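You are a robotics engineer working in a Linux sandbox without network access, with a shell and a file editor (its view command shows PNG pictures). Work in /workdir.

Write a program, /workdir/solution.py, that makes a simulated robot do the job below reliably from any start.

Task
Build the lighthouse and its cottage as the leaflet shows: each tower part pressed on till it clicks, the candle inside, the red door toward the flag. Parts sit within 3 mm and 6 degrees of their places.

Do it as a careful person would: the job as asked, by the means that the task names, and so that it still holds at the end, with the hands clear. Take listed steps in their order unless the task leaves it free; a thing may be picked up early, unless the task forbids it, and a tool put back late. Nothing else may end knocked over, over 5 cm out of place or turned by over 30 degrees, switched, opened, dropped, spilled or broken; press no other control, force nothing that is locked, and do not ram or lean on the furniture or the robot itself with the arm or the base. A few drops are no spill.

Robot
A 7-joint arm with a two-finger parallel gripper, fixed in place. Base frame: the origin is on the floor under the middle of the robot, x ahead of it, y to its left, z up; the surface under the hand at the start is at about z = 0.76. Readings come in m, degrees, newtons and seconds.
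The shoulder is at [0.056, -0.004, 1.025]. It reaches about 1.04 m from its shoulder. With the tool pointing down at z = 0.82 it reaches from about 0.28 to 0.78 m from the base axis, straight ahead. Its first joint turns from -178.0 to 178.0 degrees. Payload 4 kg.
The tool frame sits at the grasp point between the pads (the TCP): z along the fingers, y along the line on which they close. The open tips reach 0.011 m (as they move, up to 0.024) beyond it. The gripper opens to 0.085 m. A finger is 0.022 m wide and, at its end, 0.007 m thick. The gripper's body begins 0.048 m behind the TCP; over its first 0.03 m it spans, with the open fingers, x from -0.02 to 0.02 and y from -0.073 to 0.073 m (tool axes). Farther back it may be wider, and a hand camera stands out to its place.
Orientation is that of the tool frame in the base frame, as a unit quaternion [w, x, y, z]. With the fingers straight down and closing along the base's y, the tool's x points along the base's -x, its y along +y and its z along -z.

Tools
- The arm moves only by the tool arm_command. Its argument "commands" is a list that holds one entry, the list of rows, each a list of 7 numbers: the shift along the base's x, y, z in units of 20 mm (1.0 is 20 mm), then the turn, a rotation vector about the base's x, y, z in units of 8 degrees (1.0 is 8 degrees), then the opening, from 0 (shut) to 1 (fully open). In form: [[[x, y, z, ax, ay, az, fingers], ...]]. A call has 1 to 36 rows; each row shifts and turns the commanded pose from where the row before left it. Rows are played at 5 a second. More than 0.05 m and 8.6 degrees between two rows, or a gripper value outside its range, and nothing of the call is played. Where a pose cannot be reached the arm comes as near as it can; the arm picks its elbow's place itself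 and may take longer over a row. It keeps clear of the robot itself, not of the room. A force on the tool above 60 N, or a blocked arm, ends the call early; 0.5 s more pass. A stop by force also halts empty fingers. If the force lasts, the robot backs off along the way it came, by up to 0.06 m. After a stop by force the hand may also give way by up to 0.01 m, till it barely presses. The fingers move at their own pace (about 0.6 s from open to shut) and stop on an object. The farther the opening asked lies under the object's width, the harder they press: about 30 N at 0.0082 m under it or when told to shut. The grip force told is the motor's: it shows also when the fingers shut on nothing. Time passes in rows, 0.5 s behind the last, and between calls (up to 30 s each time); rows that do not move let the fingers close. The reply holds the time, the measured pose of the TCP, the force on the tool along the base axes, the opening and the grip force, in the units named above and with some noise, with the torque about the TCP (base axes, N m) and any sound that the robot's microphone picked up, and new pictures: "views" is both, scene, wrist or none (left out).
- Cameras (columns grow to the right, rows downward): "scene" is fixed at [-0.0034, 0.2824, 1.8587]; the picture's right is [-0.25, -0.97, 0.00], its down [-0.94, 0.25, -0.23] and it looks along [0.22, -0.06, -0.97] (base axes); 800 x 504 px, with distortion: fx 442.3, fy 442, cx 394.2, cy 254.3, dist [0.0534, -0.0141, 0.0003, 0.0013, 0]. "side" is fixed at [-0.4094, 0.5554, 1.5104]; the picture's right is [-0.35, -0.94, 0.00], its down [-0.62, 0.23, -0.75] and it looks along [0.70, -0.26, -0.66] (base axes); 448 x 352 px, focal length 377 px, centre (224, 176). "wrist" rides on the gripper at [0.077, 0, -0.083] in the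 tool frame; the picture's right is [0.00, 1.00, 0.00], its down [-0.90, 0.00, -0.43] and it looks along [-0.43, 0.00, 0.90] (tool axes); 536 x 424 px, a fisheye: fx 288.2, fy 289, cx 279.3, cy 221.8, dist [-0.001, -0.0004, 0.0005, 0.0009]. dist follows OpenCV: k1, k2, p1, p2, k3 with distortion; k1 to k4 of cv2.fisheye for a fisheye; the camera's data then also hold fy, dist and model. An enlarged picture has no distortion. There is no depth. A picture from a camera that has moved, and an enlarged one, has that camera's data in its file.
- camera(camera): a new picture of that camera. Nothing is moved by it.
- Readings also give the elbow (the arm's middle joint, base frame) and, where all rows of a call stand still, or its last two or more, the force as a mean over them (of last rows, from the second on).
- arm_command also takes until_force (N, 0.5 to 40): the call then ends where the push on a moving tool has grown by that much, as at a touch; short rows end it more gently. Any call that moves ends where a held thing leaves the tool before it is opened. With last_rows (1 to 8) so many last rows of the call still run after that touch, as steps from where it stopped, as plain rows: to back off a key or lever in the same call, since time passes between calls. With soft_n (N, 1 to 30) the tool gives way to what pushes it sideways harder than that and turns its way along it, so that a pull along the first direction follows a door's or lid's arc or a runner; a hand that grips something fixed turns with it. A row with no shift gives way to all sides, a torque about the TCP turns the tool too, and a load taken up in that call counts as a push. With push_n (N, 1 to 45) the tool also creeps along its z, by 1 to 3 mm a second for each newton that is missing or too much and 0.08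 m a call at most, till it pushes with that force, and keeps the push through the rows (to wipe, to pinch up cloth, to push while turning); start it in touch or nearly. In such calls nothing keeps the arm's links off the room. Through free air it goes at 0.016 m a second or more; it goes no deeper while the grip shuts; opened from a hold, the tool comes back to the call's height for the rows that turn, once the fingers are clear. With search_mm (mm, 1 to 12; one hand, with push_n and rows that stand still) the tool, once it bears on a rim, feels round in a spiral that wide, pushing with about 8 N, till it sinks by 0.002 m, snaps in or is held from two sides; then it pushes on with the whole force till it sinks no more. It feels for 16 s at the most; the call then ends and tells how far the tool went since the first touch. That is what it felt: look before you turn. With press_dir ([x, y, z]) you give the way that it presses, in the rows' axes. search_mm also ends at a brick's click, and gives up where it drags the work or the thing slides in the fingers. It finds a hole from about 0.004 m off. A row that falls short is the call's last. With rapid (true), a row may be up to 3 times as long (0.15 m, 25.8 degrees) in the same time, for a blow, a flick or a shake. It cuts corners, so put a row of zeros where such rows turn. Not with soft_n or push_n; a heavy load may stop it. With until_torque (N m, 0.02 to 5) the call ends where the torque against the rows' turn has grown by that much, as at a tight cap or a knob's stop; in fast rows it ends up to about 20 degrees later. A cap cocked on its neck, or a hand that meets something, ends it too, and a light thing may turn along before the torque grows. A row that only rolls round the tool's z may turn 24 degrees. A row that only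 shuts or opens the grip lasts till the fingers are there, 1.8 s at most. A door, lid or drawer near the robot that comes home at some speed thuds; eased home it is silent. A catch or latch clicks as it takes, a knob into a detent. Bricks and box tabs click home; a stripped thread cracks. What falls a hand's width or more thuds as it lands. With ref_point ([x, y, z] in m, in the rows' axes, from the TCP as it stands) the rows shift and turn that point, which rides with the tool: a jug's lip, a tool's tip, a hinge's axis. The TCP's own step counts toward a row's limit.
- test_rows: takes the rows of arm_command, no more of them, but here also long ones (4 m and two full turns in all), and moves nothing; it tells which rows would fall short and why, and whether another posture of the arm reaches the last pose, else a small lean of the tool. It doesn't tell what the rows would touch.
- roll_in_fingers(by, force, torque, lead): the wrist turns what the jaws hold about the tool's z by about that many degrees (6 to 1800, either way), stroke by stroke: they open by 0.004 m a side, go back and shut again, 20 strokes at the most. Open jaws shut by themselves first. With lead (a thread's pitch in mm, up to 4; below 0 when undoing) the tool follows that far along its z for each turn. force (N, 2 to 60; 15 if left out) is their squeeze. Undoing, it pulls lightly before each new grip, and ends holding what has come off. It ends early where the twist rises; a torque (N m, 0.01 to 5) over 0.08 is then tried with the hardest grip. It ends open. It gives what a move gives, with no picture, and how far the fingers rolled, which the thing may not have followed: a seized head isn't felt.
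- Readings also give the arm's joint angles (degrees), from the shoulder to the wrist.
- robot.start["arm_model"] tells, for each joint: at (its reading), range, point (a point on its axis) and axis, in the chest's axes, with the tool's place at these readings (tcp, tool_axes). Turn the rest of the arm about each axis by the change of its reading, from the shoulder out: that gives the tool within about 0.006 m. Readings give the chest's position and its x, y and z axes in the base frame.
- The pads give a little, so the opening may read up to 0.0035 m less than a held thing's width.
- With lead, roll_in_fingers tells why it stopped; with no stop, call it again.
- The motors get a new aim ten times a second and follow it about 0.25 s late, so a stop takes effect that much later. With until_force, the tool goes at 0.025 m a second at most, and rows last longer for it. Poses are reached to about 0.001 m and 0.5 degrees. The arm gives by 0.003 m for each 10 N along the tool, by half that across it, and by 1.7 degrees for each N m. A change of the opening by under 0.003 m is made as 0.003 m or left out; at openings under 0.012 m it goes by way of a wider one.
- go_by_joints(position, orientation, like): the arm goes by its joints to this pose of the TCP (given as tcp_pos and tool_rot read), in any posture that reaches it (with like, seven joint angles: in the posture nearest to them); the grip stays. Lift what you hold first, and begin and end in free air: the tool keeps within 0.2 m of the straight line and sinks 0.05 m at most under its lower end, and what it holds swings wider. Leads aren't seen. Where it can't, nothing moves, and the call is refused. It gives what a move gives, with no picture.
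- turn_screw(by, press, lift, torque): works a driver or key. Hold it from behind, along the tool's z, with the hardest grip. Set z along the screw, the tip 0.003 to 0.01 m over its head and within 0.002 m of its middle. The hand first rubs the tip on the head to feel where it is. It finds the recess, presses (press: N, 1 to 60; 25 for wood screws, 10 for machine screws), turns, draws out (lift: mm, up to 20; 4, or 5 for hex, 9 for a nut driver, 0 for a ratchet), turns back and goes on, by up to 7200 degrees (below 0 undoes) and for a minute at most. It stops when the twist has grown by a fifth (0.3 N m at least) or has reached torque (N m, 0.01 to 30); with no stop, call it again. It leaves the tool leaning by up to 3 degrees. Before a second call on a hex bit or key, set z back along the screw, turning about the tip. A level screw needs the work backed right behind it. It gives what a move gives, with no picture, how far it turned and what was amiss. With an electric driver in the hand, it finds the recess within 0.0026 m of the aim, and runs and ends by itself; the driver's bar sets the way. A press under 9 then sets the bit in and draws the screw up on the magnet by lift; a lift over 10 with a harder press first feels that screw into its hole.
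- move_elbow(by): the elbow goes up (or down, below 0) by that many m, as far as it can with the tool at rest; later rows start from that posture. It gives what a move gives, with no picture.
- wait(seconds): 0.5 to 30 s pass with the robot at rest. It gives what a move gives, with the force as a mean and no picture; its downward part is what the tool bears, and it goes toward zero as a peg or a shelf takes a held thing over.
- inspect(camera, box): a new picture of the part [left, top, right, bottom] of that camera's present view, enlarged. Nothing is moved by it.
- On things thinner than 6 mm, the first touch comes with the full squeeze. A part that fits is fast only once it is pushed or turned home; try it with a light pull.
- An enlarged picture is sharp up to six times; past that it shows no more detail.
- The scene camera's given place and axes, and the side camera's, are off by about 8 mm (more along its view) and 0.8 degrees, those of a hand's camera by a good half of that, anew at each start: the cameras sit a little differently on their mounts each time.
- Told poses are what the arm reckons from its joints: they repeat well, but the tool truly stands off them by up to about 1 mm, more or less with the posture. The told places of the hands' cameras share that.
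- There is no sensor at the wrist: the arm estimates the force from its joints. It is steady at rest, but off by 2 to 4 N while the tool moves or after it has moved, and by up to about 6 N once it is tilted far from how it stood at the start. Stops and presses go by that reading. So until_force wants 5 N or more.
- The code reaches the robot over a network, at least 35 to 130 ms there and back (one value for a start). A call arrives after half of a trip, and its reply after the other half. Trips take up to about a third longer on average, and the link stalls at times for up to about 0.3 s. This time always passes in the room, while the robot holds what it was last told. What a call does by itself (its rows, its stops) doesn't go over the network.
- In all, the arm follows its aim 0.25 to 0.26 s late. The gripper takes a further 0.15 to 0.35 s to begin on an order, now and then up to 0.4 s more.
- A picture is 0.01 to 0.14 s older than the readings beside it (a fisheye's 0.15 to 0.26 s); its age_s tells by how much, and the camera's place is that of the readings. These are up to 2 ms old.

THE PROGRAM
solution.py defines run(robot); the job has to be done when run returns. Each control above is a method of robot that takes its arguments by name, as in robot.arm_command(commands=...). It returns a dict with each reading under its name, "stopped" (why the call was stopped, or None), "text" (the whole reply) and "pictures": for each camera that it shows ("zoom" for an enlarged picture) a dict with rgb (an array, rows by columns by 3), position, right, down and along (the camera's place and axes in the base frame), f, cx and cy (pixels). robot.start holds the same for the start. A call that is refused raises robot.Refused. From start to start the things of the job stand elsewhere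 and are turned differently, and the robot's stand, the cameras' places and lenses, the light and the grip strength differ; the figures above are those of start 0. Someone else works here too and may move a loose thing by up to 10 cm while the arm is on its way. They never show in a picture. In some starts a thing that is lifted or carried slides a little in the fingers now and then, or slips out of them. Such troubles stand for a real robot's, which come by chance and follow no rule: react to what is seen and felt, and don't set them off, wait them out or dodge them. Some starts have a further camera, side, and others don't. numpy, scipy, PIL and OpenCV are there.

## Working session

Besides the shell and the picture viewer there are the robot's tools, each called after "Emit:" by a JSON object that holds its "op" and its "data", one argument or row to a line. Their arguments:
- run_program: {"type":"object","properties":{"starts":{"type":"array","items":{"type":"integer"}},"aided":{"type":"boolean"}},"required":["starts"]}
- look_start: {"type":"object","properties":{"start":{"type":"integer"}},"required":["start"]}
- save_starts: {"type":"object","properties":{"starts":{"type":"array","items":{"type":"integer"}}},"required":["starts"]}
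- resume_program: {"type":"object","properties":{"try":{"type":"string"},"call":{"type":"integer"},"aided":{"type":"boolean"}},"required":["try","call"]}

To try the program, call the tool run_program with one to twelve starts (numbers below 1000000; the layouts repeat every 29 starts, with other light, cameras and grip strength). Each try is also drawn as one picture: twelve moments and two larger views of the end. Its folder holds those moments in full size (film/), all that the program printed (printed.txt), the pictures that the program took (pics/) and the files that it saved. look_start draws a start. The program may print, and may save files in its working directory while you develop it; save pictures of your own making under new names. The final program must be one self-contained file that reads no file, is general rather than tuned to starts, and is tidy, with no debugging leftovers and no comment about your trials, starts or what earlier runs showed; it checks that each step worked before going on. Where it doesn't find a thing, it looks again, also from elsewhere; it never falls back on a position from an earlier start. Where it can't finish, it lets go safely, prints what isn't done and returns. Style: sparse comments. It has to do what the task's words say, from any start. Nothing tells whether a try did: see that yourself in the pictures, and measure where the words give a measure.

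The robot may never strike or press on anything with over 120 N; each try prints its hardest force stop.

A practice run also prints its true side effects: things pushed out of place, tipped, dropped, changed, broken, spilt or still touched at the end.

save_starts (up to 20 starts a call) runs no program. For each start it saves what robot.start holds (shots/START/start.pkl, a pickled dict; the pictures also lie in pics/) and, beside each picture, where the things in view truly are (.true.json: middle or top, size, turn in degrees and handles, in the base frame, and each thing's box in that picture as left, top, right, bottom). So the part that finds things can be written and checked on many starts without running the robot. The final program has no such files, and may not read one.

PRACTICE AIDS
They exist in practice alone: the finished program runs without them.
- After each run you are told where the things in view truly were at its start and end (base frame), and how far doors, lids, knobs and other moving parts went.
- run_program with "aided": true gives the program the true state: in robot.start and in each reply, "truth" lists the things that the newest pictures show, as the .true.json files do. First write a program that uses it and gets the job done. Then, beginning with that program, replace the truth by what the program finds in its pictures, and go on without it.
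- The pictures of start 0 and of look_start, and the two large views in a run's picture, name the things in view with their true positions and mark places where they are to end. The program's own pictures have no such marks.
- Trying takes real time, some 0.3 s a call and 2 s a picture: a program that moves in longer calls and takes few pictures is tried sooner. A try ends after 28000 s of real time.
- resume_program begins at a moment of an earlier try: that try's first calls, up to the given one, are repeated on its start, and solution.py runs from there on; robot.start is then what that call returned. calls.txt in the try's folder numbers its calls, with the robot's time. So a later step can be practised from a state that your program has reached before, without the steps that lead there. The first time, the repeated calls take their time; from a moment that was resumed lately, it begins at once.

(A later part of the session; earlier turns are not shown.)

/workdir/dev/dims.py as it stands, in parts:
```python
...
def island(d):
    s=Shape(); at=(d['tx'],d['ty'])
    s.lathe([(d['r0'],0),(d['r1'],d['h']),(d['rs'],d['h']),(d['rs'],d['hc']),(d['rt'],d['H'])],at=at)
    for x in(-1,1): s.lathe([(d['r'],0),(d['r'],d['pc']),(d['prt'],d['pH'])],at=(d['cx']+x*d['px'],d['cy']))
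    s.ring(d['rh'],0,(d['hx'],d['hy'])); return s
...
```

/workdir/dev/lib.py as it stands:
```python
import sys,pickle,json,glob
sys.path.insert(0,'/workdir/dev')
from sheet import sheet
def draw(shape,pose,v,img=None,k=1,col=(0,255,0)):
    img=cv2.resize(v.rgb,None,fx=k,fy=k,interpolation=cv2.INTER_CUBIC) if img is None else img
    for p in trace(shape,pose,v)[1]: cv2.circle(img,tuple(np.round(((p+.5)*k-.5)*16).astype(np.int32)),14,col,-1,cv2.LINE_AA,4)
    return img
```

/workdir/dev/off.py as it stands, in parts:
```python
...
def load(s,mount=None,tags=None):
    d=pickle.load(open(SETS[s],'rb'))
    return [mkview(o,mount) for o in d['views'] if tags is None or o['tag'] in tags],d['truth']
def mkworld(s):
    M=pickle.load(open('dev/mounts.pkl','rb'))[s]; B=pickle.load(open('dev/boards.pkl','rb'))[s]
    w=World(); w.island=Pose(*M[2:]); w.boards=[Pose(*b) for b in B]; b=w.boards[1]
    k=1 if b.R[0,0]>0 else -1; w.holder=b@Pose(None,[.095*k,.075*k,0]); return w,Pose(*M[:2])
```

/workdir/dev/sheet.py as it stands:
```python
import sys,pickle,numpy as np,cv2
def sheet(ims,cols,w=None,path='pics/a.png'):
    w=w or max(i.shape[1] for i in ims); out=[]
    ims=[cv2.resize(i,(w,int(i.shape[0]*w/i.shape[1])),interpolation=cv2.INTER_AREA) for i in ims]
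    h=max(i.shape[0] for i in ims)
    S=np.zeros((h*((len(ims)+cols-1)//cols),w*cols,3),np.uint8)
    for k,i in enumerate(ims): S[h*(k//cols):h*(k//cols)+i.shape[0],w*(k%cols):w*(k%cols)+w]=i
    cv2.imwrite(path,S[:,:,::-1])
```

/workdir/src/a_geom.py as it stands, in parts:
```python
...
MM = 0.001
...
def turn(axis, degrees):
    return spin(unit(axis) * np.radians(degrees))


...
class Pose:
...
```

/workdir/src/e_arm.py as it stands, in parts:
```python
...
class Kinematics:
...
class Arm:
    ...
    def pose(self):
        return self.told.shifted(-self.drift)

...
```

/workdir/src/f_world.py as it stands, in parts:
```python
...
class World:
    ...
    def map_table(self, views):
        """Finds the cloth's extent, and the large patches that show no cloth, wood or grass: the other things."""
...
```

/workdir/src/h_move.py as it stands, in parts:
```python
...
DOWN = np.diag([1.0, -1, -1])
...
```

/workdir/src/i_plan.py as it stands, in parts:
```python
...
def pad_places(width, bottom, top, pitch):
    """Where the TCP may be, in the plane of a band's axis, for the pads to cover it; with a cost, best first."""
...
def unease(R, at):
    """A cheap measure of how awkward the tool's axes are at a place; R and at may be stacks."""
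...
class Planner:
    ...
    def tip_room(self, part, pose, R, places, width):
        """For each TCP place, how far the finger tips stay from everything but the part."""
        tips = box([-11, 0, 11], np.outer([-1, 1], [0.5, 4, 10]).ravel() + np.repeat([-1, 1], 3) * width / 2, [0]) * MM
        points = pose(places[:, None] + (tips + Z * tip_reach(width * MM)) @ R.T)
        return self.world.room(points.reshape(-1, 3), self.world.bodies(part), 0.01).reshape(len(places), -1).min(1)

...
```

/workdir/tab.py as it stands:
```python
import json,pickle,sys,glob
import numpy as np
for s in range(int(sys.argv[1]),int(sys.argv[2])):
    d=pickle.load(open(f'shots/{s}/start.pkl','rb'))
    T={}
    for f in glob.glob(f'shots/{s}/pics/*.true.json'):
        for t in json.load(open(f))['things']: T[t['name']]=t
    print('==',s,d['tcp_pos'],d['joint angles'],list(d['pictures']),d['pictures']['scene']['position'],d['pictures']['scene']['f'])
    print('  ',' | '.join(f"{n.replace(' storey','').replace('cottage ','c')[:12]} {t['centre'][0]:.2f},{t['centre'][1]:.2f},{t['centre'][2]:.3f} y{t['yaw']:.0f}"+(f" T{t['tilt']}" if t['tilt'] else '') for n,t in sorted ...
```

```bash
cd /workdir && cat src/f_world.py src/g_find.py src/h_move.py
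```

```text
# ---------------------------------------------------------------- the table

CELL, CELLS = 0.01, 181


class World:
    """What is known of the table and the things on it."""

    def __init__(self):
        self.table, self.parts = 0.76, kit()
        self.island, self.holder, self.boards = None, None, []
        self.corner, self.top, self.clutter = np.zeros(3), np.ones((CELLS, CELLS), np.uint8), np.ones((CELLS, CELLS))

    def ground(self):
        bodies = [(BOARD, board) for board in self.boards] + [(HOLDER, self.holder)]
        return [body for body in bodies + [(SHORE, self.island), (ISLAND, self.island)] if body[1]]

    def things(self, without=None):
        return [(part.shape, part.pose) for part in self.parts if part.pose and part is not without]

    def bodies(self, without=None):
        return self.ground() + self.things(without)

    def assembly(self):
        """The island with the parts that are in place."""
        return Group([(ISLAND, Pose())] + [(part.shape, part.seat) for part in self.parts if part.placed])

    def move_island(self, pose):
        self.island = Pose(turn(Z, heading(pose.R[:, 0])), pose.p)
        for part in self.parts:
            if part.placed:
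                part.pose = self.island @ part.seat

    def floor(self, points):
        """The likely height of the ground under each point."""
        on_island = SHORE.distance(self.island.into(points) * [1, 1, 0] - Z * MM) < 0
        return self.table + np.where(on_island, GRASS, 0.7 * BOARD_TOP)

    def map_table(self, views):
        """Finds the cloth's extent, and the large patches that show no cloth, wood or grass: the other things."""
        places = grid(level(self.island.p) + Z * self.table, CELL * (CELLS // 2 + 0.1), CELL)
        cloth, wood, grass = (np.max([view.tint(hue, places) * ~view.covered(places) for view in views], 0) > 0.6
                              for hue in ("cloth", "wood", "grass"))
        bare = cloth | wood | grass | (self.room(places + Z * 0.006, self.ground(), 0.005) < 0.004)
        cloth, strange = (cv2.medianBlur(m.reshape(CELLS, CELLS).astype(np.uint8), 3) for m in (cloth, ~bare))
        self.top = cv2.fillConvexPoly(0 * cloth, cv2.convexHull(cv2.findNonZero(cloth)), 1)
        middle = places[self.top.ravel() > 0].mean(0)
        in_front = (places - middle) @ unit(level(middle)) < 0
        strange &= self.top | ~in_front.reshape(CELLS, CELLS)
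        strange &= cv2.dilate(cv2.morphologyEx(strange, cv2.MORPH_OPEN, np.ones((7, 7))), np.ones((7, 7)))
        outside, inside = (cv2.distanceTransform(m, cv2.DIST_L2, 5) for m in (1 - strange, strange))
        self.corner, self.clutter = places[0], np.minimum(outside - inside, CELLS) * CELL

    def cells(self, points):
        return tuple(np.clip(np.round((points - self.corner)[:, :2] / CELL).astype(int), 0, CELLS - 1).T)

    def clear_of_clutter(self, points):
        """How far each point is from the other things on the table, which are low or lean back."""
        height = points[:, 2] - self.table
        return np.maximum(self.clutter[self.cells(points)] + 0.5 * np.maximum(height - 0.08, 0), height - 0.3)

    def open_table(self, points):
        near_top = cv2.dilate(self.top, np.ones((3, 3)))
        return (near_top[self.cells(points)] > 0) & (self.clutter[self.cells(points)] > -0.025)

    def room(self, points, bodies, reach=0.05, table=True):
        """How far each point is from the bodies and the table, up to reach."""
        room = np.minimum(points[:, 2] - self.table, reach) if table else np.full(len(points), reach)
        for shape, pose in bodies:
            near = np.linalg.norm(points - pose(shape.middle), axis=1) < shape.radius + reach
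            if near.any():
                room[near] = np.minimum(room[near], shape.distance(pose.into(points[near])))
        return room


# ---------------------------------------------------------------- finding things

def spot_grass(view, height):
    """The middle of the largest patch of grass within the arm's reach, or None."""
    places = grid(Z * height, 0.9, 0.01)
    side = int(np.sqrt(len(places)))
    green = view.tint("grass", places)
    share = cv2.blur(green.reshape(side, side), (11, 11)).ravel()
    if share.max() < 0.35:
        return None
    near = np.linalg.norm(places - places[share.argmax()], axis=1) < 0.15
    return np.average(places[near], 0, green[near])


def sight_island(shape, view, near, spread, yaws):
    """The island's pose as one view shows it, and the score."""
    turns = [turn(Z, yaw) for yaw in yaws]
    places = grid(near, spread, 3 * MM)
    poses = [fit(shape, pose, [view], (3, 2, 1.5, 1.5, 1, 1, 0.6), stiffness_of(0.5, 5, 5, 10))
             for _, pose in search(shape, turns, places, [view], 3 * MM, 1)[:3]]
    pose = max(poses, key=lambda pose: edge_score(shape, pose, [view], blur=0.5))
    pose = fit(shape, pose, [view], (0.6, 0.4, 0.3, 0.2, 0.2), stiffness_of(2, 5, 5, 10))
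    return pose, edge_score(shape, pose, [view])


def calibrate(sightings, table):
    """How the camera sits on the hand, and the island's pose, from (view, island in the camera's frame)."""
    first = sightings[0][0].pose @ sightings[0][1]
    centre = ISLAND.middle

    def unpack(x):
        mount = Pose().turned(spin(x[:3]), CAMERA.p).shifted(x[3:6])
        return mount, Pose(turn(Z, x[6]), x[7:])

    def misfit(x):
        mount, island = unpack(x)
        terms = [x[:3] / np.radians(0.6), x[3:6] / (5 * MM), [(x[9] - table - GRASS) / (2 * MM)]]
        for view, seen in sightings:
            view.correct(mount)
            pose = view.pose @ seen
            terms += [(pose(centre) - island(centre)) / (0.5 * MM),
                      np.degrees(rotvec(pose.R @ island.R.T)) / [0.5, 0.5, 0.15]]
        return np.concatenate(terms)

    guess = np.r_[np.zeros(6), heading(first.R[:, 0]), first.p]
    x = least_squares(misfit, guess, loss="soft_l1", f_scale=2, x_scale="jac").x
    return unpack(x)


def spot_boards(views, near, table):
    """The rough poses of the wooden boards that lie on the cloth round a point."""
    places = grid(level(near) + Z * table, 0.6, 0.01)
    places = places[np.max([view.tint("wood", places) for view in views], 0) > 0.3]
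    boards = []
    for score, pose in search(BOARD_ON_CLOTH, [turn(Z, yaw) for yaw in range(0, 180, 6)], places, views, 0.01, 0.25):
        if all(np.linalg.norm(pose.p - other.p) > 0.22 for _, other in boards):
            boards.append((score, pose))
    return boards[:2]


def appraise(shape, pose, views, others=()):
    """From 0 to 1: how well the views bear out that the shape is there."""
    blur = 0.7 / min(view.scale(pose.p) for view in views) / MM
    return edge_score(shape, pose, views, others, blur) * (0.3 + 0.7 * colour_score(shape, pose, views, others))


def sight_flat(shape, views, near, spread, yaws, reach):
    """The pose of a thing that lies flat with its foot at the height of a point, and the score."""
    found = search(shape, [turn(Z, yaw) for yaw in yaws], grid(near, spread, reach), views, reach, 1)
    poses = [fit(shape, pose, views, reach / MM * np.array([1, 0.7, 0.5, 0.3, 0.2]), FLAT) for _, pose in found[:5]]
    return max(((edge_score(shape, pose, views, blur=0.6), pose) for pose in poses), key=lambda f: f[0])


def credit(part, pose, views, world):
    """The appraisal of a loose part, lowered where it would hang in the air or lie in an unusual way."""
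    others = world.things(part)
    hover = abs(world.room(pose(part.shape.skin), world.ground() + others).min())
    usual = not part.stands or angle(pose.R[:, 2], Z) < 35
    return appraise(part.shape, pose, views, others) * (0.5 + 0.5 * np.exp(-(hover / 0.006) ** 4)) * (1 if usual else 0.9)


def sightings_of(part, views, centre, half, world, thorough=True):
    """The likely poses of a part round a point, as (score, pose), best first."""
    shape, others = part.shape, world.things(part)
    places = grid(centre, half, 3 * MM)
    places[:, 2] = world.floor(places)
    shown = np.array([view.holds(view.project(places)) for view in views])
    likely = shown.any(0) & world.open_table(places)
    if half > 0.05:
        likely &= world.room(places + Z * 0.008, world.bodies(part)) > 0
        for point in part.not_at:
            likely &= np.linalg.norm((places - point)[:, :2], axis=1) > 0.02
    around = places[:, None] + np.vstack([Z * 0, circle(6) * 3.5 * MM]) + Z * (0.01 if part.stands else 0.003)
    for view, held in zip(views, shown) if part.colour else ():
        likely &= (view.tint(part.colour, around).mean(1) > 0.35) | ~held
    starts = []
    for _, pose in search(shape, part.turns(thorough), places[likely], views, 3 * MM):
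        if len(starts) < 10 and all(np.linalg.norm(pose(shape.middle) - other(shape.middle)) > 0.012
                                    or np.abs(part.look(pose.R) - part.look(other.R)).max() > 0.3 for other in starts):
            starts.append(pose)
    last = max(0.3, 0.6 / views[0].scale(centre) / MM)
    poses = [fit(shape, pose, views, np.geomspace(3, last, 9), others=others) for pose in starts]
    return sorted(((credit(part, pose, views, world), pose) for pose in poses), key=lambda f: -f[0])


def take_stock(parts, scenes, world):
    """Gives a pose to those of the parts that show in any (views, centre, half)."""
    for clear, thorough in itertools.product((False, True), repeat=2):
        offers = [(score, part, pose) for part in parts if not part.pose and part.shape.clear == clear for scene in scenes
                  for score, pose in sightings_of(part, *scene, world, thorough)]
        for score, part, pose in sorted(offers, key=lambda offer: -offer[0]):
            inside = world.room(pose(part.shape.skin), world.things(part)) < -2 * MM
            if not part.pose and score > (0.22 if thorough else 0.36) and inside.mean() < 0.03 and all(
                    np.linalg.norm(pose(part.shape.middle) - at(shape.middle)) > 0.014 for shape, at in world.things(part)):
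                part.pose = pose
                part.score = score


def still_there(part, views, world):
    """Refits a part where the views show it; tells False if they show that it is gone."""
    others = world.things(part)
    views = [view for view in views if in_sight(part.shape, part.pose, view, others) > 0.7]
    if not views:
        return True
    pose = fit(part.shape, part.pose, views, (1.5, 1, 0.7, 0.5), stiffness_of(2, 3, 3, 1.5), others)
    if appraise(part.shape, pose, views, others) < 0.2:
        return False
    if not part.placed:
        part.pose = pose
    return True


def face_marks(part, pose, views, others=()):
    """Turns a pose about its axis till the part's dark patches lie where the views show them.
    Also tells how clearly that turn beats the others."""
    turns = [turn(Z, yaw) for yaw in (np.arange(0, 90, 1.5) if part.round else (0, 180))]
    marks = np.vstack([part.marks @ R.T for R in turns])
    wall = np.vstack([marks * [1, 1, 0] + Z * 0.026])
    votes = np.zeros(len(marks))
    for view in views:
        eye, green = pose.into(view.pose.p), view.rgb[..., 1].astype(float)
        facing = (unit(eye - marks) * unit(marks * ([1, 1, 0] if part.round else [0, 1, 0]))).sum(1)
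        seen = (facing > 0.2) & ~view.covered(pose(marks), others)
        dark = 1 - green[view.pixels(pose(marks))] / (green[view.pixels(pose(wall))] + 1)
        votes += seen * facing * (np.clip(dark, 0, 0.6) - 0.3)
    votes = votes.reshape(len(turns), -1).sum(1)
    return pose @ Pose(turns[votes.argmax()]), float(votes.max() - votes.min())


# ---------------------------------------------------------------- getting about

DOWN = np.diag([1.0, -1, -1])
HOVER = 0.025


def hand_turn(direction, roll, at):
    """The tool's axes for fingers along direction; at roll 0 the camera is on the side away from the robot."""
    return swing(-Z, direction) @ turn(Z, heading(at) + roll) @ DOWN


def roll_of(pose):
    return wrap(heading(swing(pose.R[:, 2], -Z) @ pose.R[:, 0]) - heading(pose.p))


class Mover(Arm):
    """Takes the hand, and what it holds, round the known things."""

    def __init__(self, robot, world):
        super().__init__(robot)
        self.world, self.load = world, np.zeros((0, 3))

    def route(self, goal, floor, whole_turn):
        start = self.pose
        roll, rolled = roll_of(start), roll_of(goal) + whole_turn - roll_of(start)
        first, last = start.R[:, 2], goal.R[:, 2]
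        n = int(max(start.apart(goal)[0] / 0.035, abs(rolled) / 14, angle(first, last) / 7)) + 1
        poses = []
        for share in np.linspace(0, 1, n + 1):
            p = start.p + (goal.p - start.p) * share
            p[2] = max(p[2], floor)
            poses.append(self.model.pulled_in(Pose(hand_turn(unit(first + (last - first) * share),
                                                             roll + rolled * share, p), p)))
        return poses

    def berth(self, poses):
        points = hand_cloud(round(self.gap / MM))[0]
        points = np.vstack([points[thinned(points, 0.012)], self.load])
        points = np.vstack([pose(points) for pose in poses])
        return self.world.room(points, self.world.bodies()).min()

    def travel(self, goal, berth=0.025):
        """Goes to a pose in free air on the lowest clear way."""
        if abs(self.joints[2]) > 35:
            self.raise_elbow()
        low = min(self.pose.p[2], goal.p[2])
        for whole_turn in (0, -360 * np.sign(roll_of(goal) - roll_of(self.pose))):
            for floor in low + np.arange(0, 0.36, 0.02):
                poses = self.route(goal, floor, whole_turn)
                if self.berth(poses) >= berth:
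                    break
            if self.can_follow(poses + [goal]):
                if not self.follow(poses + [goal], 0.036):
                    raise Trouble("the arm was stopped on its way")
                return
        raise Trouble("the arm finds no way")

    def vantage(self, point, distance, side=Z, roll=0):
        """A pose from which the camera sees a point from about that side, or None."""
        for pull, extra in itertools.product((0, 0.15, 0.3, 0.45, 0.6, 0.8), (0, 35, -35)):
            back = unit(unit(side) - pull * unit(level(point)))
            R = hand_turn(-back, roll + extra, point) @ turn(Y, 12)
            pose = Pose(R, point + back * distance - R @ CAMERA.p)
            joints = self.model.solve(pose)
            if joints is not None and strain(joints) < 0.5 and self.berth([pose]) > 0.025:
                return pose
        return None
```

```bash
cd /workdir && cat src/i_plan.py dev/off.py dev/p1.py dev/e4.py
```

```text
# ---------------------------------------------------------------- choosing grasps

@functools.lru_cache(maxsize=None)
def pad_places(width, bottom, top, pitch):
    """Where the TCP may be, in the plane of a band's axis, for the pads to cover it; with a cost, best first."""
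    R, tip = DOWN @ turn(Y, pitch), tip_reach(width * MM) / MM
    axis = np.outer(np.linspace(bottom, top, 24), Z)
    places = axis.mean(0) - box(np.arange(-20, 21, 4), [0], tip - np.arange(-10, 30, 1.2)) @ R.T
    x, _, z = ((axis - places[:, None]) @ R).transpose(2, 0, 1)
    held = np.clip(np.min([11 - np.abs(x), tip - z, z - tip + 36], 0) / 4, 0, 1)
    length = held.mean(1) * (top - bottom)
    off_middle, depth = ((held * a).sum(1) / (held.sum(1) + 1e-9) for a in (x, tip - z))
    cost = 6 / np.clip(length, 0.1, 20) + (off_middle / 9) ** 2 + (depth / 40) ** 2
    order = [i for i in np.argsort(cost) if length[i] > 3.2]
    return places[order] * MM, cost[order]


def unease(R, at):
    """A cheap measure of how awkward the tool's axes are at a place; R and at may be stacks."""
    x, y, z = np.moveaxis(R, -1, 0)
    out = unit(at * [1, 1, 0])
    side = x + x[..., 2:] / (1.001 - z[..., 2:]) * (z - Z)
    roll = np.degrees(np.arccos(np.clip((unit(side) * out).sum(-1), -1, 1)))
    tilt = np.degrees(np.arccos(np.clip(-z[..., 2], -1, 1)))
    return ((tilt / 50) ** 2 + 99 * (tilt > 68) + (y[..., 2] / 0.4) ** 2 + np.minimum((z * out).sum(-1), 0) ** 2
            + roll / 600 + (np.maximum(roll - 80, 0) / 60) ** 2)


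class Stance:
    """The hand round a part: its pose, the opening it comes and goes with and how far back it is clear."""

    def __init__(self, tool, opening, back, cost):
        self.tool, self.opening, self.back, self.cost = tool, opening, back, cost


class Move:
    """A way to take a part and set it down at target; grasp is the tool's pose in the part's frame."""

    def __init__(self, grasp, width, take, leave, target, cost):
        self.grasp, self.width, self.take, self.leave, self.target, self.cost = grasp, width, take, leave, target, cost


class Planner:
    def __init__(self, world, model):
        self.world, self.model = world, model

    def tip_room(self, part, pose, R, places, width):
        """For each TCP place, how far the finger tips stay from everything but the part."""
        tips = box([-11, 0, 11], np.outer([-1, 1], [0.5, 4, 10]).ravel() + np.repeat([-1, 1], 3) * width / 2, [0]) * MM
        points = pose(places[:, None] + (tips + Z * tip_reach(width * MM)) @ R.T)
        return self.world.room(points.reshape(-1, 3), self.world.bodies(part), 0.01).reshape(len(places), -1).min(1)

    def stance(self, part, pose, grasp, width, rise=0.0):
        """How the hand fits round a part at a pose, or None."""
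        world, tool = self.world, pose @ grasp
        skin = grasp.into(part.shape.skin)
        back = tip_reach(width * MM) - skin[np.abs(skin[:, 0]) < 0.02, 2].min() + 0.012
        back = max(back, 0.035)
        joints = [self.model.solve(p) for p in (tool, tool.shifted(-back * tool.R[:, 2]), tool.shifted(Z * (rise + 0.02)))]
        if any(q is None for q in joints):
            return None
        flat = [body for body in world.ground() if body[0] in (BOARD, SHORE)]
        upright = [body for body in world.bodies(part) if body not in flat]
        best = None
        for play, price in ((18, 0), (11, 0.15), (6, 0.6)):
            gap = int(min(width + play, OPEN / MM))
            (opened, berth), (shut, shut_berth) = hand_cloud(gap), hand_cloud(int(width))
            sweep = np.vstack([opened - Z * back * share for share in (0, 0.33, 0.67, 1)])
            own = part.shape.distance(grasp(sweep[np.linalg.norm(grasp(sweep) - part.shape.middle, axis=1)
                                                  < part.shape.radius + 0.01])).min()
            points, berth = tool(np.vstack([sweep, shut])), np.r_[np.tile(berth, 4), shut_berth]
            low = (world.room(points, flat, 0.02) - berth).min()
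            if own < 1.5 * MM or low < 0.7 * MM:
                continue
            beside = (world.room(points, upright, 0.02) - berth).min()
            if beside < 1.5 * MM:
                continue
            crowding = (0.3 * max(1 - low / (3 * MM), 0) ** 2 + 2 * max(1 - beside / (7 * MM), 0) ** 2
                        + 8 * min(max(1 - world.clear_of_clutter(points).min() / 0.02, 0), 2) ** 2)
            cost = price + crowding + max(map(strain, joints))
            if best is None or cost < best.cost:
                best = Stance(tool, gap * MM, back, cost)
            if crowding < 0.15:
                break
        return best

    def move(self, part, targets, steepest, rise=0.0, limit=12.0, pose=None):
        """The best Move from the part's pose to one of (pose, cost), or None.
        steepest limits the angle between the fingers and the part's axis."""
        pose = pose or part.pose
        turns, spots = np.array([t.R for t, _ in targets]), np.array([t.p for t, _ in targets])
        extras, options = np.array([cost for _, cost in targets]), []
        for band, pitch in itertools.product(part.bands, range(-165, 181, 15)):
            lever = abs((band[1] + band[2]) / 2 * MM - part.shape.middle[2]) / 0.1 + 0.15 * part.bands.index(band)
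            for direction in band[3] if abs(pitch) <= steepest else ():
                R = turn(Z, direction) @ DOWN @ turn(Y, pitch)
                here = unease(pose.R @ R, pose.p) + lever + part.stands * 0.3 * min(abs(pitch) / 15, 2)
                if here < limit:
                    there = here + extras + unease(turns @ R, spots)
                    options.append((there.min(), len(options), band, pitch, R, there))
        best = None
        for bound, _, band, pitch, R, there in sorted(options):
            if bound + 0.5 > limit:
                break
            places, costs = pad_places(*band[:3], pitch)
            room, takes = self.tip_room(part, pose, R, places, band[0]), {}
            for k in np.argsort(there)[:8] if room.max() > 0.8 * MM else ():
                least = np.minimum(room, self.tip_room(part, targets[k][0], R, places, band[0]))
                ranks = costs + 0.5 * np.maximum(1 - least / (3 * MM), 0) ** 2 + 99 * (least < 0.8 * MM)
                i = ranks.argmin()
                grasp, cost = Pose(R, places[i]), there[k] + costs[i]
                if there[k] + ranks[i] + 0.05 > limit:
                    continue
                if i not in takes:
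                    takes[i] = self.stance(part, pose, grasp, band[0])
                if takes[i] and cost + takes[i].cost + 0.05 < limit:
                    leave = self.stance(part, targets[k][0], grasp, band[0], rise)
                    if leave and cost + takes[i].cost + leave.cost < limit:
                        limit = cost + takes[i].cost + leave.cost
                        best = Move(grasp, band[0] * MM, takes[i], leave, targets[k][0], limit)
        return best

    def to_seat(self, part, pose=None):
        """The best Move onto the island. The flag may go in at any turn, to be set right afterwards."""
        seat = self.world.island @ part.seat
        if part.stands:
            targets = [(seat @ Pose(turn(Z, yaw)), 0) for yaw in range(0, 360, part.period or 15)]
        else:
            targets = [(seat @ Pose(turn(Z, yaw)), 0.4 * (yaw > 0)) for yaw in range(0, 360, 15)]
        return self.move(part, targets, 15 if part.stands else 75, part.entry + HOVER, 8.0, pose)

    def free_spots(self, part):
        """Up to three roomy places on the boards."""
        world = self.world
        places = np.vstack([board(grid(0 * Z, 0.081, 0.02)) for board in world.boards])
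        room = world.room(places + Z * 0.015, [b for b in world.bodies(part) if b[0] is not BOARD], 0.1, False)
        cost = -room + 0.2 * np.abs(np.linalg.norm(places[:, :2], axis=1) - 0.62)
        cost += 0.06 * np.linalg.norm(places - part.pose.p, axis=1)
        spots = []
        for place in places[np.argsort(cost)]:
            if len(spots) < 3 and all(np.linalg.norm(place - spot) > 0.06 for spot in spots):
                spots.append(place)
        return spots

    def resting(self, part, turns):
        """Poses in which the part lies clear of other things on a board, with their costs."""
        others = [body for body in self.world.bodies(part) if body[0] is not BOARD]
        shape, targets = part.shape, []
        for (rank, spot), R in itertools.product(enumerate(self.free_spots(part)), turns):
            pose = standing(shape, R).shifted(spot)
            if self.world.room(pose(shape.skin[some(len(shape.skin), 150)]), others, 0.02, False).min() > 0.012:
                targets.append((pose, 0.1 * rank))
        return targets

    def to_board(self, part):
        """The best Move to a place and turn on a board from which the part is easier to take, or None."""
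        yaws = [turn(Z, yaw) for yaw in range(0, 360, 30)]
        if part.stands:
            move = self.move(part, self.resting(part, yaws) or [(part.pose, 99)], 180)
            if move or angle(part.pose.R[:, 2], Z) < 60:
                return move
            rolls = [turn(Z, yaw) for yaw in range(0, 360, 15 if part.round else 90)]
            lying = self.resting(part, [yaw @ turn(X, 90) @ roll for yaw in yaws for roll in rolls])
            return self.move(part, lying or [(part.pose, 99)], 180)
        lying = self.resting(part, [yaw @ rest for yaw in yaws for rest in part.rests])
        slant = DOWN @ turn(Y, -60)
        lying = [(pose, cost + 2 * min(unease(pose.R @ turn(Z, yaw) @ slant, pose.p) for yaw in (0, 180)))
                 for pose, cost in lying]
        return self.move(part, lying or [(part.pose, 99)], 180, limit=20.0)
import glob,sys,pickle,time,json,os
os.chdir('/workdir')
for f in sorted(glob.glob('src/*.py')): exec(compile(open(f).read(),f,'exec'))
exec(open('dev/lib.py').read())
np.set_printoptions(precision=2,suppress=True,linewidth=200)
NAMES={'cottage':'white cottage','flag':'yellow flag pole','roof':'blue cottage roof','gallery':'blue gallery','candle':'battery candle','lantern':'clear lantern','dome':'red dome'}
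def tname(p): return NAMES.get(p.name,p.name)
SETS={int(p.split('start')[1].split('/')[0]):p for p in sorted(glob.glob('runs/00[89]_start*/views.pkl'))}
def mkview(o,mount=None):
    v=View(o['pic']); v.tag=o.get('tag')
    if o['kw']['camera']=='wrist':
        R=o['told'][0]; v.tool=Pose(R,v.told.p-R@CAMERA.p); v.gap=o['gap']
        if mount is not None: v.correct(mount)
    return v
def load(s,mount=None,tags=None):
    d=pickle.load(open(SETS[s],'rb'))
    return [mkview(o,mount) for o in d['views'] if tags is None or o['tag'] in tags],d['truth']
def mkworld(s):
    M=pickle.load(open('dev/mounts.pkl','rb'))[s]; B=pickle.load(open('dev/boards.pkl','rb'))[s]
    w=World(); w.island=Pose(*M[2:]); w.boards=[Pose(*b) for b in B]; b=w.boards[1]
    k=1 if b.R[0,0]>0 else -1; w.holder=b@Pose(None,[.095*k,.075*k,0]); return w,Pose(*M[:2])
exec(open('/workdir/dev/off.py').read())
def desc(m,pose):
    if not m: return 'NONE'
    f=lambda s:'tilt %.0f roll %.0f op %.0f c%.2f'%(angle(s.tool.R[:,2],-Z),roll_of(s.tool),s.opening*1e3,s.cost)
    tip=m.grasp(Z*tip_reach(m.width))
    return 'w%.0f pitch %.0f tip %s | %s | %s | %.2f'%(m.width*1e3,angle(m.grasp.R[:,2],-Z),(tip*1e3).round(),f(m.take),f(m.leave),m.cost)
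for s in [int(a) for a in sys.argv[1:]]:
    w,m=mkworld(s); V,T=load(s,m); w.map_table([v for v in V if v.tag in('wide','tower board','cottage board')])
    f=f'dev/stock{s}.pkl'
    if not os.path.exists(f):
        take_stock(w.parts,[([v for v in V if v.tag==n],b.p,.23) for n,b in zip(('tower board','cottage board'),w.boards)],w)
        for p in w.parts:
            vs=[v for v in V if v.tag==tname(p)][:2]
            if vs: p.pose=sightings_of(p,vs,p.pose(p.shape.middle),.021,w)[0][1]
        print(' '.join('%s %.0f'%(p.name[:7],1e3*np.linalg.norm(p.pose(p.shape.middle)-T[tname(p)]['centre'])) for p in w.parts))
        pickle.dump([(p.pose.R,p.pose.p) for p in w.parts],open(f,'wb'))
    for p,q in zip(w.parts,pickle.load(open(f,'rb'))): p.pose=Pose(*q)
    del V
    pl=Planner(w,Kinematics(pickle.load(open(f'shots/{s}/start.pkl','rb')))); print('==',s)
    for p in w.parts:
        for k in range(3):
            t0=time.time(); mv=pl.to_seat(p); t1=time.time()
            if mv is None or mv.cost>1.5 or t1-t0>2: print('%-13s T%.0f'%(p.name[:13],angle(p.pose.R[:,2],Z)),desc(mv,p.pose),'%.1fs'%(t1-t0),flush=True)
            if mv: break
            mv=pl.to_board(p); print('   stage',desc(mv,p.pose),'%.1fs'%(time.time()-t1),flush=True)
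            if not mv: break
            p.pose=mv.target
        p.placed=True; p.pose=w.island@p.seat

import pickle
def run(robot):
    world=World(); arm=Mover(robot,world); out=[]; T={t['name']:t for t in robot.start['truth']}
    print(list(robot.start.keys()))
    inspect=robot.inspect
    def spy(**kw):
        r=inspect(**kw)
        for t in r.get('truth',[]): T[t['name']]=t
        out.append(dict(pic=r['pictures']['zoom'],told=(arm.told.R,arm.told.p),gap=arm.gap,kw=kw,joints=arm.joints))
        return r
    class R:
        def __getattr__(s,k): return spy if k=='inspect' else getattr(robot,k)
    arm.robot=R()
    def tag(t): out[-1]['tag']=t
    h,w=robot.start['pictures']['scene']['rgb'].shape[:2]
    spy(camera='scene',box=[0,0,w,h]); tag('scene')
    def go(pt,d,side,roll,half,t):
        P=arm.vantage(pt,d,side,roll)
        if P is None: print('no vantage',t); return
        try: arm.travel(P)
        except Trouble as e: print(t,e); return
        if half: arm.look(pt,half)
        else: spy(camera='wrist',box=[76,0,460,300])
        tag(t); print(t,arm.joints,np.round(np.array(arm.pose.apart(P))*[1e3,1],1),round(angle(P.R[:,2],-Z)))
    c=np.array(T['rocky island']['centre']); c[2]=.79; out_=unit(level(c)); left=np.cross(Z,out_)
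    go(c,.40,Z,0,0,'wide')
    arm.look(c,.14); tag('cal')
    go(c,.21,Z+.5*left,75,.09,'cal')
    go(c,.30,Z-.2*out_+.3*left,20,.09,'cal')
    go(c,.21,Z-.5*left,-75,.09,'cal')
    go(c,.19,Z,-10,.09,'cal')
    for b,names in (('tower board',['large red storey','small white storey','blue gallery']),('cottage board',['clear lantern','yellow flag pole',['battery candle','white cottage','red dome','blue cottage roof']])):
        if b not in T:
            c2=c+(.31*np.array([-.707,.707,0]) if b[0]=='t' else .31*np.array([.707,-.707,0]))
        else: c2=np.array(T[b]['centre'])
        c2[2]=.775; o=unit(level(c2)); l=np.cross(Z,o)
        go(c2,.42,Z+.35*l,0,.235,b); go(c2,.42,Z-.35*l,0,.235,b)
        if b[0]=='t': names=[n for n in T if ('storey' in n or 'gallery' in n) and T[n]['tilt']][:1] or ['large white storey']
        for n in names:
            if isinstance(n,list): n=max(n,key=lambda k:T[k]['tilt']+np.random.rand())
            p=np.array(T[n]['centre']); o=unit(level(p)); l=np.cross(Z,o)
            go(p,.2,Z+.6*l-.2*o,40,.065,n); go(p,.2,Z-.6*l-.2*o,-40,.065,n)
    for o in out:
        o['pic']={k:v for k,v in o['pic'].items()}
    pickle.dump(dict(views=out,truth=T),open('views.pkl','wb'))
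    print('\n'*3000)
```

View /workdir/start0/pics/000_scene.png

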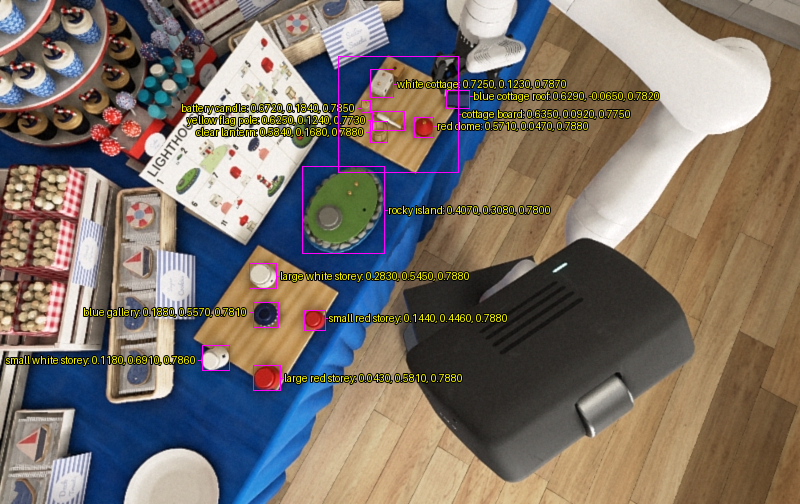

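```bash
cd /workdir && cat dev/lib.py dev/s1.py && ls pics | head -50 && OMP_NUM_THREADS=1 python3 dev/p1.py 0 && python3 tab.py 0 1
```

```text
import sys,pickle,json,glob
sys.path.insert(0,'/workdir/dev')
from sheet import sheet
def draw(shape,pose,v,img=None,k=1,col=(0,255,0)):
    img=cv2.resize(v.rgb,None,fx=k,fy=k,interpolation=cv2.INTER_CUBIC) if img is None else img
    for p in trace(shape,pose,v)[1]: cv2.circle(img,tuple(np.round(((p+.5)*k-.5)*16).astype(np.int32)),14,col,-1,cv2.LINE_AA,4)
    return img
import sys; sys.path.insert(0,'dev')
from sheet import *
d=pickle.load(open(sys.argv[1],'rb'))
V=d['views']; print([ (v['tag'],v['pic']['rgb'].shape[:2],round(v['pic']['f'])) for v in V])
idx=[int(a) for a in sys.argv[4:]]
sheet([V[i]['pic']['rgb'] for i in idx],int(sys.argv[2]),int(sys.argv[3]))
a.png
b.png
== 0
flag          T90 NONE 0.3s
   stage NONE 0.2s
roof          T1 w60 pitch 0 tip [0. 0. 2.] | tilt 1 roll -11 op 78 c0.02 | tilt 0 roll 8 op 78 c1.02 | 1.54 0.2s
small white s T18 w48 pitch 15 tip [-7.  5. 12.] | tilt 5 roll 40 op 66 c0.01 | tilt 15 roll 27 op 66 c0.71 | 1.69 0.7s
small red sto T1 w44 pitch 0 tip [ 0.  0. 10.] | tilt 1 roll 3 op 62 c0.00 | tilt 0 roll -2 op 62 c0.28 | 0.69 2.1s
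candle        T0 w24 pitch 0 tip [0. 0. 9.] | tilt 0 roll -0 op 42 c0.00 | tilt 0 roll -2 op 42 c0.86 | 1.86 3.7s
dome          T0 w51 pitch 0 tip [0. 0. 2.] | tilt 0 roll -5 op 69 c0.03 | tilt 0 roll -2 op 69 c0.24 | 1.34 2.2s
== 0 [0.4594, 0.0157, 1.1127] [-45.9, 33.0, -86.2, 79.4, 33.2, 96.8, 145.0] ['scene', 'wrist', 'side'] [-0.0034  0.2824  1.8587] 442.3
   battery cand 0.67,0.18,0.785 y149 | blue croof 0.63,-0.07,0.782 y73 | blue gallery 0.19,0.56,0.781 y-46 | clear lanter 0.58,0.17,0.788 y-144 | cboard 0.64,0.09,0.775 y-45 | large red 0.04,0.58,0.788 y36 | large white 0.28,0.55,0.788 y-46 | red dome 0.57,0.05,0.788 y141 | rocky island 0.41,0.31,0.780 y-50 | small red 0.14,0.45,0.788 y69 | small white 0.12,0.69,0.786 y85 T18 | white cottag 0.72,0.12,0.787 y138 | yellow flag  0.62,0.12,0.773 y-46 T90
```

```bash
cd /workdir && cat > dev/p2.py <<'E'
exec(open('/workdir/dev/off.py').read())
s=int(sys.argv[1])
w,m=mkworld(s); V,T=load(s,m); w.map_table([v for v in V if v.tag in('wide','tower board','cottage board')])
for p,q in zip(w.parts,pickle.load(open(f'dev/stock{s}.pkl','rb'))): p.pose=Pose(*q)
pl=Planner(w,Kinematics(pickle.load(open(f'shots/{s}/start.pkl','rb'))))
p=w.parts[1]; pose=p.pose
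print(pose.R,pose.p*1e3,[b.p*1e3 for b in w.boards], w.island.p*1e3)
print('axis heights',pose(np.outer([0,17,32,47,60,95],Z)*MM)[:,2]*1e3, 'lowest',pose(p.shape.skin)[:,2].min()*1e3)
for band in p.bands[:1]:
  for pitch in (45,60,75,90):
    places,costs=pad_places(*band[:3],pitch)
    for d in band[3]:
        R=turn(Z,d)@DOWN@turn(Y,pitch)
        u=unease(pose.R@R,pose.p)
        if u<4:
            room=pl.tip_room(p,pose,R,places,band[0])
            print(pitch,d,'unease %.2f'%u,len(places),'room',room.max()*1e3,(room>.8e-3).sum())
E
OMP_NUM_THREADS=1 python3 dev/p2.py 0
```

```text
[[ 0.68  0.11 -0.72]
 [-0.71 -0.11 -0.69]
 [-0.16  0.99  0.  ]] [651.84 168.43 776.17] [array([187.85, 557.03, 769.43]), array([635.81,  92.53, 769.81])] [407.3  306.55 791.14]
axis heights [776.17 776.18 776.2  776.21 776.23 776.26] lowest 769.7625261003435
45 270 unease 2.78 232 room -17.742058689574083 0
45 285 unease 2.43 232 room -17.05430194609332 0
45 300 unease 3.05 232 room -18.64372941641633 0
60 255 unease 3.52 229 room -18.786579424265874 0
60 270 unease 2.28 229 room -18.910255495045494 0
60 285 unease 2.01 229 room -18.35389945183185 0
60 300 unease 2.74 229 room -18.929018366384515 0
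75 255 unease 3.12 266 room -18.780978875538736 0
75 270 unease 1.96 266 room -18.694382368304833 0
75 285 unease 1.78 266 room -18.016284255686706 0
75 300 unease 2.59 266 room -18.935334125767014 0
90 255 unease 2.94 267 room -18.79551365598718 0
90 270 unease 1.83 267 room -16.681220603295515 0
90 285 unease 1.72 267 room -15.989313749917622 0
90 300 unease 2.62 267 room -18.68590204266629 0
```

```bash
cd /workdir && python3 - <<'E'
s=open('src/i_plan.py').read()
s=s.replace("options.append((there.min(), len(options), band, pitch, R, there))","options.append((there.min(), len(options), band, pitch, direction, R, there))")
s=s.replace("for bound, _, band, pitch, R, there in sorted(options):","for bound, _, band, pitch, direction, R, there in sorted(options):")
s=s.replace("""            places, costs = pad_places(*band[:3], pitch)
""","""            places, costs = pad_places(*band[:3], pitch)
            places = places @ turn(Z, direction).T
""")
open('src/i_plan.py','w').write(s)
E
(OMP_NUM_THREADS=1 python3 dev/p1.py 0 3 6 9 10 > /tmp/a.txt 2>&1 &  OMP_NUM_THREADS=1 python3 dev/p1.py 11 13 14 16 19 > /tmp/b.txt 2>&1; wait); cat /tmp/a.txt /tmp/b.txt
```

```text
== 0
flag          T90 w6 pitch 60 tip [-0.  1. 55.] | tilt 30 roll 34 op 12 c0.91 | tilt 60 roll -82 op 24 c0.00 | 5.99 0.4s
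roof          T1 w60 pitch 0 tip [0. 0. 2.] | tilt 1 roll -11 op 78 c0.02 | tilt 0 roll 8 op 78 c1.02 | 1.54 0.2s
small red sto T1 w44 pitch 0 tip [ 0.  0. 10.] | tilt 1 roll 3 op 62 c0.00 | tilt 0 roll -2 op 62 c0.28 | 0.69 2.2s
candle        T0 w24 pitch 0 tip [0. 0. 9.] | tilt 0 roll -0 op 42 c0.00 | tilt 0 roll -2 op 42 c0.86 | 1.86 3.8s
dome          T0 w51 pitch 0 tip [0. 0. 2.] | tilt 0 roll -5 op 69 c0.03 | tilt 0 roll -2 op 69 c0.24 | 1.34 2.3s
== 3
flag          T90 NONE 0.3s
   stage NONE 0.2s
candle        T1 w24 pitch 15 tip [ 3.  1. 12.] | tilt 14 roll -7 op 42 c0.00 | tilt 15 roll -4 op 42 c1.13 | 2.88 4.8s
dome          T1 w51 pitch 0 tip [0. 0. 4.] | tilt 1 roll -6 op 69 c0.06 | tilt 0 roll -4 op 69 c0.24 | 1.55 2.1s
== 6
flag          T90 w6 pitch 60 tip [-0.  1. 50.] | tilt 31 roll -67 op 12 c0.82 | tilt 60 roll -44 op 24 c0.07 | 5.93 1.0s
candle        T0 w24 pitch 0 tip [0. 0. 9.] | tilt 0 roll -5 op 42 c0.00 | tilt 0 roll -4 op 42 c0.86 | 1.87 3.4s
== 9
flag          T90 NONE 0.2s
   stage NONE 0.2s
roof          T1 w60 pitch 15 tip [0. 1. 5.] | tilt 14 roll 80 op 78 c0.37 | tilt 15 roll 11 op 78 c1.02 | 2.54 0.3s
small red sto T1 w44 pitch 0 tip [ 0.  0. 10.] | tilt 1 roll 2 op 62 c0.00 | tilt 0 roll 5 op 62 c0.28 | 0.69 2.1s
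candle        T0 w24 pitch 0 tip [0. 0. 9.] | tilt 0 roll 5 op 42 c0.00 | tilt 0 roll 5 op 42 c0.86 | 1.87 3.4s
dome          T0 w51 pitch 0 tip [0. 0. 2.] | tilt 0 roll 7 op 69 c0.01 | tilt 0 roll 5 op 69 c0.24 | 1.33 2.3s
== 10
cottage       T1 NONE 0.2s
   stage w56 pitch 15 tip [-0. -2.  8.] | tilt 14 roll -23 op 74 c0.06 | tilt 15 roll 6 op 74 c0.00 | 1.19 0.1s
cottage       T0 NONE 0.7s
   stage w56 pitch 15 tip [-0. -2.  8.] | tilt 15 roll 6 op 74 c0.00 | tilt 15 roll 6 op 74 c0.00 | 1.10 0.4s
cottage       T0 NONE 0.7s
   stage w56 pitch 15 tip [-0. -2.  8.] | tilt 15 roll 6 op 74 c0.00 | tilt 15 roll 6 op 74 c0.00 | 1.10 0.4s
flag          T83 w10 pitch 60 tip [ 0. -1. 89.] | tilt 23 roll 1 op 27 c0.11 | tilt 60 roll -80 op 27 c0.05 | 4.27 0.5s
small white s T1 w48 pitch 15 tip [ 1.  2. 10.] | tilt 15 roll 1 op 66 c0.75 | tilt 15 roll -13 op 66 c0.30 | 1.95 0.9s
small red sto T1 w44 pitch 0 tip [ 0.  0. 10.] | tilt 1 roll -3 op 62 c0.00 | tilt 0 roll 2 op 62 c0.28 | 0.69 2.1s
candle        T2 w24 pitch 0 tip [0. 0. 9.] | tilt 2 roll -3 op 42 c0.00 | tilt 0 roll 2 op 42 c1.11 | 2.11 5.9s
dome          T16 w51 pitch 0 tip [ 0.  0. -0.] | tilt 16 roll 37 op 69 c0.31 | tilt 0 roll 2 op 69 c1.04 | 2.36 2.1s
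== 11
flag          T90 w6 pitch 30 tip [ 0.  5. 52.] | tilt 60 roll -16 op 12 c0.87 | tilt 30 roll -56 op 24 c0.00 | 5.77 0.4s
small red sto T1 w44 pitch 0 tip [ 0.  0. 10.] | tilt 1 roll -7 op 62 c0.00 | tilt 0 roll 4 op 62 c0.28 | 0.70 2.2s
candle        T0 w24 pitch 0 tip [0. 0. 9.] | tilt 0 roll -1 op 42 c0.00 | tilt 0 roll 4 op 42 c0.86 | 1.86 3.8s
dome          T0 w51 pitch 15 tip [4. 1. 5.] | tilt 15 roll -2 op 69 c0.04 | tilt 15 roll 4 op 69 c0.24 | 2.15 3.7s
== 13
flag          T90 w6 pitch 60 tip [-0.  1. 50.] | tilt 31 roll -11 op 24 c0.27 | tilt 60 roll 43 op 24 c0.12 | 5.47 1.5s
small red sto T1 w44 pitch 0 tip [ 0.  0. 10.] | tilt 1 roll -4 op 62 c0.00 | tilt 0 roll 5 op 62 c0.28 | 0.70 2.1s
candle        T3 w24 pitch 0 tip [0. 0. 9.] | tilt 3 roll 7 op 42 c0.00 | tilt 0 roll 5 op 42 c0.86 | 1.89 3.4s
== 14
flag          T90 w10 pitch 60 tip [-0.  1. 85.] | tilt 31 roll -7 op 20 c0.32 | tilt 60 roll -78 op 27 c0.00 | 5.87 1.4s
roof          T1 w60 pitch 0 tip [0. 0. 2.] | tilt 1 roll 48 op 78 c0.01 | tilt 0 roll -25 op 78 c1.02 | 1.63 0.2s
candle        T27 w24 pitch 15 tip [-2.  2. 12.] | tilt 12 roll -78 op 42 c0.00 | tilt 15 roll -0 op 42 c1.13 | 3.05 2.5s
dome          T0 w51 pitch 0 tip [0. 0. 2.] | tilt 0 roll -2 op 69 c0.01 | tilt 0 roll -0 op 69 c0.24 | 1.31 2.1s
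== 16
flag          T90 NONE 0.4s
   stage NONE 0.2s
small red sto T1 w44 pitch 0 tip [ 0.  0. 10.] | tilt 1 roll 5 op 62 c0.00 | tilt 0 roll -1 op 62 c0.28 | 0.69 2.1s
candle        T11 w24 pitch 0 tip [0. 0. 9.] | tilt 11 roll -67 op 42 c0.00 | tilt 0 roll -1 op 42 c0.86 | 2.03 3.9s
== 19
flag          T90 w13 pitch 60 tip [-0.  1. 28.] | tilt 31 roll -90 op 31 c0.13 | tilt 60 roll -45 op 31 c0.11 | 5.32 1.9s
small red sto T1 w44 pitch 0 tip [ 0.  0. 10.] | tilt 1 roll -4 op 62 c0.00 | tilt 0 roll -6 op 62 c0.28 | 0.70 2.2s
candle        T90 NONE 0.0s
   stage w24 pitch 90 tip [-0. -4.  9.] | tilt 0 roll -74 op 42 c0.00 | tilt 0 roll 9 op 42 c0.00 | 1.18 0.7s
candle        T90 NONE 0.0s
   stage w24 pitch 45 tip [-0. -3. 11.] | tilt 45 roll 9 op 42 c0.38 | tilt 45 roll -80 op 42 c0.00 | 3.66 0.4s
candle        T0 w24 pitch 0 tip [0. 0. 9.] | tilt 0 roll -6 op 42 c0.00 | tilt 0 roll -6 op 42 c0.86 | 1.87 3.4s
```

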